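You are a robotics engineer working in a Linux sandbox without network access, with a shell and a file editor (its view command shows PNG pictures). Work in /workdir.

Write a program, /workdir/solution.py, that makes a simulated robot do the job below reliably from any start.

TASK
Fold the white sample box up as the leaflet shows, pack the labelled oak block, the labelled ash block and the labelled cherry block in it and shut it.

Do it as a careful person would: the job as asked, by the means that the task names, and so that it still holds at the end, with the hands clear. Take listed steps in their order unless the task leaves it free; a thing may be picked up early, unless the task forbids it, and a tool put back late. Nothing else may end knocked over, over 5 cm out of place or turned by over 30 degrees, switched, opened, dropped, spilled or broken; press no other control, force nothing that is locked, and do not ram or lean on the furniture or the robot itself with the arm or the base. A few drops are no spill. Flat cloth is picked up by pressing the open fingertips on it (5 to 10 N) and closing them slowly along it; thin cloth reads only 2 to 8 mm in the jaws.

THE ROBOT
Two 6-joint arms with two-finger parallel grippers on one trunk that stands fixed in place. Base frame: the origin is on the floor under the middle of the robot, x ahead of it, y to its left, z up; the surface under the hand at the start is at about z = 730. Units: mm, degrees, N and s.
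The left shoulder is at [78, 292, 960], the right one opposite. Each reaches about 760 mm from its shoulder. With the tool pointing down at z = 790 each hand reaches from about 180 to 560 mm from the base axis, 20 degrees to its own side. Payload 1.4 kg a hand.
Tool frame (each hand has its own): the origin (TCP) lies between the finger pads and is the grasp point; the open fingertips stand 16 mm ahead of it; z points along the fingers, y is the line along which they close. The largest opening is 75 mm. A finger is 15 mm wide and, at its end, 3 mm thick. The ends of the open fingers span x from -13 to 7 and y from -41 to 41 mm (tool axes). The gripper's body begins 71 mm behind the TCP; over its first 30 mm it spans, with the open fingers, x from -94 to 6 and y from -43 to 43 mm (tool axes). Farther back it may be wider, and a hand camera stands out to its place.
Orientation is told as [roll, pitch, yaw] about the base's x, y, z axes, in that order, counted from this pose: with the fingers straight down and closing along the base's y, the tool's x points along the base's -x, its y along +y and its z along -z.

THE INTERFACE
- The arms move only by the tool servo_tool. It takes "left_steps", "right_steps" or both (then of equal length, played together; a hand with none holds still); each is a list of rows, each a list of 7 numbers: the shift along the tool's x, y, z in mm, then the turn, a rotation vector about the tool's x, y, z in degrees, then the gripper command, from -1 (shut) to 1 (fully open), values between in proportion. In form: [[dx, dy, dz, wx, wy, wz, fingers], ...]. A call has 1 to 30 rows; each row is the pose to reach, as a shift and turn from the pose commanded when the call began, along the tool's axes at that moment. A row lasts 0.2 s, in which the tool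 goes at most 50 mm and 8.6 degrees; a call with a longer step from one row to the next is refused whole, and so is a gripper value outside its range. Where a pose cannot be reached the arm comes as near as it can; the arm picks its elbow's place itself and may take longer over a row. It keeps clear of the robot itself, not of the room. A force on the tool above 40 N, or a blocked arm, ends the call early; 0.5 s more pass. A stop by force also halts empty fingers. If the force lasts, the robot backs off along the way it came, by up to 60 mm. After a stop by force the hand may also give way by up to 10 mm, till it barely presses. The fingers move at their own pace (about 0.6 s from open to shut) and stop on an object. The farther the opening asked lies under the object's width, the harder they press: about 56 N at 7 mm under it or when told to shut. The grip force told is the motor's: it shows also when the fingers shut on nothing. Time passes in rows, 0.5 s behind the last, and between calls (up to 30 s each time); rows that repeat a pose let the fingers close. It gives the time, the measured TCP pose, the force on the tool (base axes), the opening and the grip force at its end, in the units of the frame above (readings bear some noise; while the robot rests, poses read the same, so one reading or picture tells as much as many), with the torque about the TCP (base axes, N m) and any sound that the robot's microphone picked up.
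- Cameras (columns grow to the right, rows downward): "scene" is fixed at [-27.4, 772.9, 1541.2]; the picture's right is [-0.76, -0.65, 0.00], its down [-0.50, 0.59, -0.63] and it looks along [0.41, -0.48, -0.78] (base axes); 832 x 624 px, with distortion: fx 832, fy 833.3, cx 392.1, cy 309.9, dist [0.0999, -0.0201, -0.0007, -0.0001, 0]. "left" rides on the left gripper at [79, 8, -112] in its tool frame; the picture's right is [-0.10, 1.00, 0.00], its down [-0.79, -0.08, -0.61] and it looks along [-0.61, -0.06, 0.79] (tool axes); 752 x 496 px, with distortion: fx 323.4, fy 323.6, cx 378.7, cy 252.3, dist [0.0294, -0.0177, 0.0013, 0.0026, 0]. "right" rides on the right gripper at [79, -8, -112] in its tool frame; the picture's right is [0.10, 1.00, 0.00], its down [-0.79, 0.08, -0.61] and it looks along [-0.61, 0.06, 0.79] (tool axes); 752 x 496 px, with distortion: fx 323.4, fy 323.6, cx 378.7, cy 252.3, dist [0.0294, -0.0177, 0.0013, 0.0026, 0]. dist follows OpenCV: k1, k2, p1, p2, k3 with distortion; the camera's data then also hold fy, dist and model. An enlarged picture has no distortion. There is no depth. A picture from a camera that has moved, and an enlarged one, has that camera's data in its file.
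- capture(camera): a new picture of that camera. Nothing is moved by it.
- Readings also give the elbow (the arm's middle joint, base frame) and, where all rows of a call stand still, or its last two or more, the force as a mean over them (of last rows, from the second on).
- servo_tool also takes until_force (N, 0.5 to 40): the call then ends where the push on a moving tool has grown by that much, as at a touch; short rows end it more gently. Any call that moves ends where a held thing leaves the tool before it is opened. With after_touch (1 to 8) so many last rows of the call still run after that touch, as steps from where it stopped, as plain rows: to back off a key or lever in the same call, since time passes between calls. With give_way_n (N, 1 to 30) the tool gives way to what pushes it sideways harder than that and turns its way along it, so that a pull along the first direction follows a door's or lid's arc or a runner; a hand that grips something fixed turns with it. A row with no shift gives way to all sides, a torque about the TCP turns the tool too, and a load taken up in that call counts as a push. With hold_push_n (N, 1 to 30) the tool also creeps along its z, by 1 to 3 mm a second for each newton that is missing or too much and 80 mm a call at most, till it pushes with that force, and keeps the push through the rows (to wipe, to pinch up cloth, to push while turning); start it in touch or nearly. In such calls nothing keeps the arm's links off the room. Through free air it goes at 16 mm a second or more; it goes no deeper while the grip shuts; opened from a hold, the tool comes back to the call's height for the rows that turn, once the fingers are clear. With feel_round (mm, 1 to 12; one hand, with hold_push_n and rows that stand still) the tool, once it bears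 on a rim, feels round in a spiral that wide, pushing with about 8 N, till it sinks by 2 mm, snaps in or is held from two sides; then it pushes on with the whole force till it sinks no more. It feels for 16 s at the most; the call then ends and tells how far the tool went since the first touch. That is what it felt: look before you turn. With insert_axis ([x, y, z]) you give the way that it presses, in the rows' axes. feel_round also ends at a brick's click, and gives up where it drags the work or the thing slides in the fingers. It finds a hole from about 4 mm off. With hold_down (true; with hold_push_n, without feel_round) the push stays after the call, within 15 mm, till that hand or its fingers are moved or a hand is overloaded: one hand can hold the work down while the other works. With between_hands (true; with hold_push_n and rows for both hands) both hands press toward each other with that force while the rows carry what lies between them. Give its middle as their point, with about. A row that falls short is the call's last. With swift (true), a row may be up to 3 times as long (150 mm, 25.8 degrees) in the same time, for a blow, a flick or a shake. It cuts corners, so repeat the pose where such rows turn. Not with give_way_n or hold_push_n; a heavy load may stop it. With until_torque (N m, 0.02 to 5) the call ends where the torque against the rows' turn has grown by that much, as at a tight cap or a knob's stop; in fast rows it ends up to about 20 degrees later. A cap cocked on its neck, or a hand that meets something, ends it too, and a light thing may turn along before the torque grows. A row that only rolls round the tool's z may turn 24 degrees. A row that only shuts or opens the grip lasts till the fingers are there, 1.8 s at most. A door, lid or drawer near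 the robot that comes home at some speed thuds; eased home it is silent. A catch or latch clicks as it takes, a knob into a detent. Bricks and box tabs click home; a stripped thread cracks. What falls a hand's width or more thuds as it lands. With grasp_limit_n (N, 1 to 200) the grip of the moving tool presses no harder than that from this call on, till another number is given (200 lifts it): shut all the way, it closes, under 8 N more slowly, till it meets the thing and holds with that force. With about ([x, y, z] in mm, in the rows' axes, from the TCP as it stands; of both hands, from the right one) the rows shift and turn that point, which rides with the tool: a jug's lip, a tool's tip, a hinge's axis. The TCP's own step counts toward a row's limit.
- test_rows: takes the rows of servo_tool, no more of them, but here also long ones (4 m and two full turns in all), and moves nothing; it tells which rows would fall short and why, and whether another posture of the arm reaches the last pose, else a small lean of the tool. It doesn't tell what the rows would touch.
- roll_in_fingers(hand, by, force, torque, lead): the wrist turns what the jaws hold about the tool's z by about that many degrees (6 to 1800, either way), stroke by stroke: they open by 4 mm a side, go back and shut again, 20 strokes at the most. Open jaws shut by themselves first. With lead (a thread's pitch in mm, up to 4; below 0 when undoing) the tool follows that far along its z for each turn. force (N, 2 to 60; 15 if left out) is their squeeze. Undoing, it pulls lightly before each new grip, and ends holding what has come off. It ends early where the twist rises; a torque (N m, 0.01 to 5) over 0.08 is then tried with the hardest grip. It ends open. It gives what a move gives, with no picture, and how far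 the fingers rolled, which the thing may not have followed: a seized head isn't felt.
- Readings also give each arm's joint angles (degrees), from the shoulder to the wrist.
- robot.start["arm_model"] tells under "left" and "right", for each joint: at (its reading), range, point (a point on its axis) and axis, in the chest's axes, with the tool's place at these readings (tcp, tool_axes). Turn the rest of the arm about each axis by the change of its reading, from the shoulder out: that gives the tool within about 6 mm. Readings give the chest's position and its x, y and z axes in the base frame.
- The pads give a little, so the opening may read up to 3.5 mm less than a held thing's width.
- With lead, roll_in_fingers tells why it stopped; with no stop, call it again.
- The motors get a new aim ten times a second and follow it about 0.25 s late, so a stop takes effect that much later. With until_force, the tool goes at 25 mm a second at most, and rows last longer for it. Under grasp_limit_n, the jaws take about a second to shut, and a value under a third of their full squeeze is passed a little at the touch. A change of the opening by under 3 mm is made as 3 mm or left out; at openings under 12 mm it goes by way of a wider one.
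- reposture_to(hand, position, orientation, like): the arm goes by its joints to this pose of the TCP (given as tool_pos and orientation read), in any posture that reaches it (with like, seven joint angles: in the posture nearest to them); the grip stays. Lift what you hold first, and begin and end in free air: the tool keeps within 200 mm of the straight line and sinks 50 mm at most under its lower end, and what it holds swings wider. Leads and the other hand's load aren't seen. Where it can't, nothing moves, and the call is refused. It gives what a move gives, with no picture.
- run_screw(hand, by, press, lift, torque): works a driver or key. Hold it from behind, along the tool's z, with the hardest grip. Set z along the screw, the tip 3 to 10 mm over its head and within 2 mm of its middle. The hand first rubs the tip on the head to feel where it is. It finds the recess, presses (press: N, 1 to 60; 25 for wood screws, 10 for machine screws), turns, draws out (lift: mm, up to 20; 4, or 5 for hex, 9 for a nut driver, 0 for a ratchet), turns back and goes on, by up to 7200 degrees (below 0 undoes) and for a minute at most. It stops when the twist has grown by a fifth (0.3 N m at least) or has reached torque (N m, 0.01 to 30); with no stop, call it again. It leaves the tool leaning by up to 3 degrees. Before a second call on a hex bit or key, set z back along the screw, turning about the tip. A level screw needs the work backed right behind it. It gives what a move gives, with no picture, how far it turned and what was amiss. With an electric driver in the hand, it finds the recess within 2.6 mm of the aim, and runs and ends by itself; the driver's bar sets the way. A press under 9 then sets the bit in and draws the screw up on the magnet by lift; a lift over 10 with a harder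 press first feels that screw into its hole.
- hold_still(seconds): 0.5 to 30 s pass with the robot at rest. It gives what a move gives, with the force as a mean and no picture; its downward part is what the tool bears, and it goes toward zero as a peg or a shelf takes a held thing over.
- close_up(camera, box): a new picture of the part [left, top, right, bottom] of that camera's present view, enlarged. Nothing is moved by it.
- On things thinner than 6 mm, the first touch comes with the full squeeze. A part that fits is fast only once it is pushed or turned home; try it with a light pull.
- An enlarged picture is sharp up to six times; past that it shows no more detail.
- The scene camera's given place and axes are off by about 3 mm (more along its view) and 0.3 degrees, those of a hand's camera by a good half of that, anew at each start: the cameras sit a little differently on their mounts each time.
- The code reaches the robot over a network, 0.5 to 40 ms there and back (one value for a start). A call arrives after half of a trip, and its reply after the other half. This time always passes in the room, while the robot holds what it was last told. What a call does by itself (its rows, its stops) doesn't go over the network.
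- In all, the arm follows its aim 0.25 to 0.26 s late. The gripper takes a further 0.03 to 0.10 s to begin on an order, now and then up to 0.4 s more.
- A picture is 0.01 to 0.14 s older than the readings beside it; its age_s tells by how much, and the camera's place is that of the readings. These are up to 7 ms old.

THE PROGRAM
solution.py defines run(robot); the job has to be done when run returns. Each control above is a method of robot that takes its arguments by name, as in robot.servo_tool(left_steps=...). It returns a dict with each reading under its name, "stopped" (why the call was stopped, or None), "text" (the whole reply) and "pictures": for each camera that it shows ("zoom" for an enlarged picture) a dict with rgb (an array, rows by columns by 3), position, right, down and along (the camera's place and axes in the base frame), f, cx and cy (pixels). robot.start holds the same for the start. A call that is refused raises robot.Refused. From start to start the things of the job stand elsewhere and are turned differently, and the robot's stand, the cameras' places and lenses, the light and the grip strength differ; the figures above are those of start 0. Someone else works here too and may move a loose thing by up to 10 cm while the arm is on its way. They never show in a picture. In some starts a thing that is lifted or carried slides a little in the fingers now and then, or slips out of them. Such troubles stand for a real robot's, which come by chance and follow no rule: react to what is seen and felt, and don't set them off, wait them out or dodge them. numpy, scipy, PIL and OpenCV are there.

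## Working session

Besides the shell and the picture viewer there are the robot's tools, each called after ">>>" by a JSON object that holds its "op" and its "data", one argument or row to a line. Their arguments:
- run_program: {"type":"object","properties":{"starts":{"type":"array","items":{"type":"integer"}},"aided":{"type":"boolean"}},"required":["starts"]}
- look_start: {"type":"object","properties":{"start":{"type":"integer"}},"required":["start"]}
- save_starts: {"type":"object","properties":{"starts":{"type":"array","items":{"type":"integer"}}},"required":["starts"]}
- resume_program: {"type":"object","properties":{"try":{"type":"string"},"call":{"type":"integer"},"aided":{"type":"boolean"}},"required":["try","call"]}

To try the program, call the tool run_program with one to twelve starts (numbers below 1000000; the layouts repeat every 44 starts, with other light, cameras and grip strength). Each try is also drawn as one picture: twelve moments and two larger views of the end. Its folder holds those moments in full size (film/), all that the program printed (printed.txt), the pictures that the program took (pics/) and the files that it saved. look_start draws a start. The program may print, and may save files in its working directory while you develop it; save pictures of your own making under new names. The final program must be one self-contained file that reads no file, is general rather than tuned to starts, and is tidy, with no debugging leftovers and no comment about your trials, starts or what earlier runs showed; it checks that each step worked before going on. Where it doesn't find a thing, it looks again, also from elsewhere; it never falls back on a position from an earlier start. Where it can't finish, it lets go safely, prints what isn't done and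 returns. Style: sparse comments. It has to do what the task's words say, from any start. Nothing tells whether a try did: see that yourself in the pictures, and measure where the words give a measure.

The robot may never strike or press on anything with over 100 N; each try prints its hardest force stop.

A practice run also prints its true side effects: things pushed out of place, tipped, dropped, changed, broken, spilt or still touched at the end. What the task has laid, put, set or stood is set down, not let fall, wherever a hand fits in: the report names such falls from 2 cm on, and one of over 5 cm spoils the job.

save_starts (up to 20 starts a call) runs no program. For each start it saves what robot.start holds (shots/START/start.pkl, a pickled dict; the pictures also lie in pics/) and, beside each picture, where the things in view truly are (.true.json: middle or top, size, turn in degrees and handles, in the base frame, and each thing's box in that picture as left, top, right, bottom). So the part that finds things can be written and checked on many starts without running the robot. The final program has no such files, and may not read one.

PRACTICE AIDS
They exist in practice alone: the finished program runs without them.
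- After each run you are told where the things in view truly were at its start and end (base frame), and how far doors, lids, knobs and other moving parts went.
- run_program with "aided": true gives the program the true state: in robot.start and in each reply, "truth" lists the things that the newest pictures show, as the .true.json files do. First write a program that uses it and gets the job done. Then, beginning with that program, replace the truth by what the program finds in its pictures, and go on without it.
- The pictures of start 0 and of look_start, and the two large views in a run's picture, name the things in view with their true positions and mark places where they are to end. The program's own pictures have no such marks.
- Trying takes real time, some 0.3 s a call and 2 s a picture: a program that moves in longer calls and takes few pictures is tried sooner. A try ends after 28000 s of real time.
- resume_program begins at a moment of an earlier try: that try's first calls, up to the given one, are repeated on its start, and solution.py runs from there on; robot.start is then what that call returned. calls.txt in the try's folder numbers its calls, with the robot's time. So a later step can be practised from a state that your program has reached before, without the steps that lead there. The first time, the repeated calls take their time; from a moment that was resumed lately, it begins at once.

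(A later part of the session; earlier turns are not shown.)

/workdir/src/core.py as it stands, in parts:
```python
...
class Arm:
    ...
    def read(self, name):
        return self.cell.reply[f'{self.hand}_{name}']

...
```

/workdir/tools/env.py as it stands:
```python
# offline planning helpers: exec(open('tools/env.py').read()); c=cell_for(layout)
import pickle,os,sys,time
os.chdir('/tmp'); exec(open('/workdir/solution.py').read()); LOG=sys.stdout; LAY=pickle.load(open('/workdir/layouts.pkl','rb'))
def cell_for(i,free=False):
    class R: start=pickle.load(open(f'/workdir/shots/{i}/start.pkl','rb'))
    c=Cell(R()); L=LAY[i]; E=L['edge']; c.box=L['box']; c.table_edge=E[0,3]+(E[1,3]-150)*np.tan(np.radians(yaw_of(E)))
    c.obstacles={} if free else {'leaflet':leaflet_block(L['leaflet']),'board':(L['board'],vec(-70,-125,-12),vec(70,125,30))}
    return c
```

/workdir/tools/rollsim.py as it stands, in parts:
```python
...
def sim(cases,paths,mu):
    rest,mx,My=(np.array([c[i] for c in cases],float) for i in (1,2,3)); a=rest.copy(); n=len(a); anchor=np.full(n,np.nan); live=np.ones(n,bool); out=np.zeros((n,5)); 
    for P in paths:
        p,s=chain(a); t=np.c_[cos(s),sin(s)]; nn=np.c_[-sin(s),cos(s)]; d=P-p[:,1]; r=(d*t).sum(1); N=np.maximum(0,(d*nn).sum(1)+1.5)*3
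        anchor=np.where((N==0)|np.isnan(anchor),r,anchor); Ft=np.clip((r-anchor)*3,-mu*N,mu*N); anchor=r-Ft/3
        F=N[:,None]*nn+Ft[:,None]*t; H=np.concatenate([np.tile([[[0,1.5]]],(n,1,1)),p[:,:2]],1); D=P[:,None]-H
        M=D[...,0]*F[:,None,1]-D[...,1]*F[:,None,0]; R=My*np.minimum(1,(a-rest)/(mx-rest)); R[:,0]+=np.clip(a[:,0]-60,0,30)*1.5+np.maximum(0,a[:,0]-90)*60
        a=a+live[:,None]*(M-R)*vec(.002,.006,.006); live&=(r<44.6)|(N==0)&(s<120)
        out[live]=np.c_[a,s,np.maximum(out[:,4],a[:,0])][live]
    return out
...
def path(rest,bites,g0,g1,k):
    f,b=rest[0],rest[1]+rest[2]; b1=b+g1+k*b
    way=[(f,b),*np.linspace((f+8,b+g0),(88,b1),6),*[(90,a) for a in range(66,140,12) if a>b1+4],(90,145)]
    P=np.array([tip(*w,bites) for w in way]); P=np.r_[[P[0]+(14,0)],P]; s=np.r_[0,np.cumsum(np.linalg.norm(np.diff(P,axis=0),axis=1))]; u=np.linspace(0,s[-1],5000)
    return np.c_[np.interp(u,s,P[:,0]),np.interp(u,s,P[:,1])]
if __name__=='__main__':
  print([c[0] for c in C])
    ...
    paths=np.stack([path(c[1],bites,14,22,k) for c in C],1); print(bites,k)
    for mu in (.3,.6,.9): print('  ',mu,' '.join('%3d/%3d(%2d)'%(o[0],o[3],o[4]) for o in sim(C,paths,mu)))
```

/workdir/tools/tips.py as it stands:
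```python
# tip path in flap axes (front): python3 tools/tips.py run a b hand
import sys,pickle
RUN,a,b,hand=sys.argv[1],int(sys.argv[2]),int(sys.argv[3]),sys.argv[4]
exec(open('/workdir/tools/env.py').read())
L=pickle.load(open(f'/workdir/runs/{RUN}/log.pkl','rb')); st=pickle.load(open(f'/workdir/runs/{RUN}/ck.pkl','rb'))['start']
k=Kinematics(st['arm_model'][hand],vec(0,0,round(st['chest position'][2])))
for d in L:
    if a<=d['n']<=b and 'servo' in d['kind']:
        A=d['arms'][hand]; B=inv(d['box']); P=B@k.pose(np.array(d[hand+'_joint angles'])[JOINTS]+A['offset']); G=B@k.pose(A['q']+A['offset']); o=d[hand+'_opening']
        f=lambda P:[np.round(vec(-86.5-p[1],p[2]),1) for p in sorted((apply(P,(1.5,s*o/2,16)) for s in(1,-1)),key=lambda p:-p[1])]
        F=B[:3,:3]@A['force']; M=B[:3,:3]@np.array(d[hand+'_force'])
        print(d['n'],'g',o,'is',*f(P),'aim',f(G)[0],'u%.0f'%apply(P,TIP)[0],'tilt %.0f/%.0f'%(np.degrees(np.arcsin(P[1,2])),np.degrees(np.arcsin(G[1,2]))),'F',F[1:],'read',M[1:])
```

```bash
cd /workdir && python3 tools/tips.py 080_start2 668 683 right; cat > /tmp/t2.py <<'E'
import sys; sys.path.insert(0,'/workdir/tools')
import rollsim as R, numpy as np
src=open('/workdir/tools/rollsim.py').read().split("if __name__")[0].replace("        out[live]=","        h=p[:,1,1]+(3-p[:,1,0])*np.tan(np.radians(s))-1.5; live&=~((s>150)&(p[:,1,0]>3)&(h<51)|(s>=185))\n        out[live]=")
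exec(src)
C+= [('080',(27,44,12),(76,81,28),(214,190,200)),('new',(35,30,10),(80,60,28),(214,195,200))]
print([c[0] for c in C])
for bites,k in [(((100,140,180),(22,14,11)),0),(((100,185,215),(24,21,11)),.3),(((100,185,215),(24,21,11)),0),(((100,150,180),(26,22,11)),0),(((100,150,180),(26,22,11)),-.2),(((100,150,180),(30,26,11)),0)]:
    paths=np.stack([path(c[1],bites,10,22,k) for c in C],1); print(bites,k)
    for mu in (.6,.9): print('  ',mu,' '.join('%3d/%3d(%2d)'%(o[0],o[3],o[4]) for o in sim(C,paths,mu)))
E
python3 /tmp/t2.py
```

```text
668 g 14.0 is [83.8 35.1] [97.7 33.1] aim [83.8 36.2] u-35 tilt 8/8 F [0. 0.] read [0.7 1.8]
669 g 14.0 is [71.2 33. ] [85.  31.1] aim [69.9 35. ] u-37 tilt 8/8 F [0. 0.] read [-0.5  1.4]
670 g 14.0 is [53.9 47.6] [67.8 45.6] aim [54.5 42.9] u-33 tilt 8/8 F [0.6 0.7] read [-0.6 -2.1]
671 g 13.8 is [37.8 55. ] [51.5 53.1] aim [37.4 52.6] u-33 tilt 8/8 F [ 1.4 -0.6] read [-2.4 -2.1]
672 g 21.9 is [19.  60.6] [40.7 57.5] aim [20.7 58.4] u-33 tilt 8/8 F [ 2.2 -1.5] read [-1.9 -1.9]
673 g 40.7 is [ 0.4 59.7] [40.8 54.7] aim [ 3.8 59.4] u-33 tilt 7/6 F [ 2.7 -2.4] read [-3.2  2. ]
674 g 50.6 is [-15.4  56.9] [35.  52.6] aim [-13.   55.8] u-34 tilt 5/4 F [ 2.7 -3. ] read [-4.7  4.5]
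675 g 53.1 is [-29.2  52.4] [23.9 49.8] aim [-27.   48.1] u-34 tilt 3/2 F [ 2.7 -4.2] read [-5.3  6.3]
676 g 56.1 is [-27.5  46.3] [28.6 45.9] aim [-31.9  43. ] u-35 tilt 0/1 F [  0.4 -10.4] read [-4.9 12.7]
677 g 50.8 is [-28.7  44.8] [22.1 45.3] aim [-33.7  35.1] u-35 tilt -1/-0 F [  1.1 -11.5] read [-5.4 16.9]
678 g 46.7 is [-29.   41.7] [17.7 42.3] aim [-33.9  27.4] u-35 tilt -1/-0 F [  2.2 -14.6] read [-4.1 23.9]
679 g 42.3 is [-28.1  39.9] [14.2 40. ] aim [-29.4  21.9] u-35 tilt -0/-0 F [  2.6 -15.7] read [-2.5 25.9]
681 g 22.3 is [-21.1  41.8] [ 1.1 41.1] aim [-17.8   9.9] u-33 tilt 2/-0 F [ 0. -2.] read [-1.7 15. ]
682 g 9.4 is [-7.4 41.7] [ 2.  41.5] aim [-7.3 10.5] u-33 tilt 1/-0 F [0. 2.] read [-0.3 10.8]
683 g 9.4 is [-8.3 40.6] [ 1.1 40.5] aim [-7.3  9.9] u-34 tilt 1/-0 F [ 0. -2.] read [-0.2 19.4]
['079', '076', 'pop', 'virgin', 'top81', 'top65', 'inner70', 'half', '080', 'new']
((100, 140, 180), (22, 14, 11)) 0
   0.6  60/151(60)  91/184(92)  56/169(56)  92/184(96)  78/170(78)  87/184(88)  91/184(92)  91/184(91)  71/165(71)  89/184(89)
   0.9  74/167(74)  93/184(93)  57/170(57)  94/184(96)  84/184(84)  90/184(90)  93/184(93)  92/184(93)  77/168(77)  91/184(91)
((100, 185, 215), (24, 21, 11)) 0.3
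   0.6  90/184(90)  89/184(89)  56/170(56)  93/184(93)  86/184(86)  91/184(91)  93/184(93)  92/184(92)  78/167(78)  92/184(92)
   0.9  90/184(90)  88/184(88)  58/171(58)  93/184(93)  91/184(91)  92/184(92)  94/184(94)  92/184(92)  78/167(78)  91/184(91)
((100, 185, 215), (24, 21, 11)) 0
   0.6  68/169(68)  88/184(88)  56/170(56)  93/184(93)  84/184(84)  90/184(90)  93/184(93)  92/184(92)  75/168(75)  91/184(91)
   0.9  91/184(91)  87/184(87)  58/171(58)  93/184(93)  88/184(88)  92/184(92)  94/184(94)  92/184(92)  87/184(87)  91/184(91)
((100, 150, 180), (26, 22, 11)) 0
   0.6  65/165(65)  91/184(93)  56/170(56)  92/184(97)  78/170(78)  90/184(90)  91/184(92)  91/184(92)  73/168(73)  91/184(91)
   0.9  90/184(90)  93/184(94)  58/171(58)  94/184(98)  85/184(85)  91/184(91)  93/184(93)  92/184(93)  87/184(87)  92/184(93)
((100, 150, 180), (26, 22, 11)) -0.2
   0.6  62/158(62)  91/184(93)  56/170(56)  92/184(97)  78/170(78)  90/184(90)  91/184(92)  91/184(92)  73/168(73)  91/184(91)
   0.9  89/184(89)  93/184(94)  58/171(58)  94/184(98)  85/184(85)  91/184(91)  93/184(93)  92/184(93)  78/168(78)  92/184(93)
((100, 150, 180), (30, 26, 11)) 0
   0.6  70/170(74)  91/184(94)  56/170(56)  92/184(98)  79/170(79)  90/184(90)  91/184(92)  91/184(92)  73/168(73)  91/184(91)
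   0.9  90/184(90)  93/184(95)  58/171(58)  94/184(99)  85/184(85)  91/184(91)  93/184(93)  92/184(93)  88/184(88)  92/184(93)
```

```bash
cd /workdir; wc -l src/*.py; cat tools/mk.sh
```

```text
   195 src/cell.py
   356 src/core.py
    84 src/dbg.py
    94 src/dev0.py
    39 src/dev1.py
    91 src/find.py
   493 src/fold.py
   195 src/lid.py
    24 src/main.py
    80 src/model.py
   181 src/pack.py
   369 src/place.py
   186 src/plan.py
   327 src/see.py
  2714 total
#!/bin/bash
# mk.sh ['python lines appended']  : dev build;   mk.sh final : final build (lines ending #D dropped, #F kept)
cd /workdir; F="src/core.py src/model.py src/plan.py src/see.py src/find.py src/cell.py src/place.py src/fold.py src/pack.py src/lid.py src/main.py"
if [ "$1" = final ]; then cat $F | grep -v '#D$' | sed 's/  #F$//' > solution.py
else (cat $F | grep -v '#F$'; cat src/dbg.py; echo "$1") > solution.py; fi
python3 -m py_compile solution.py
```

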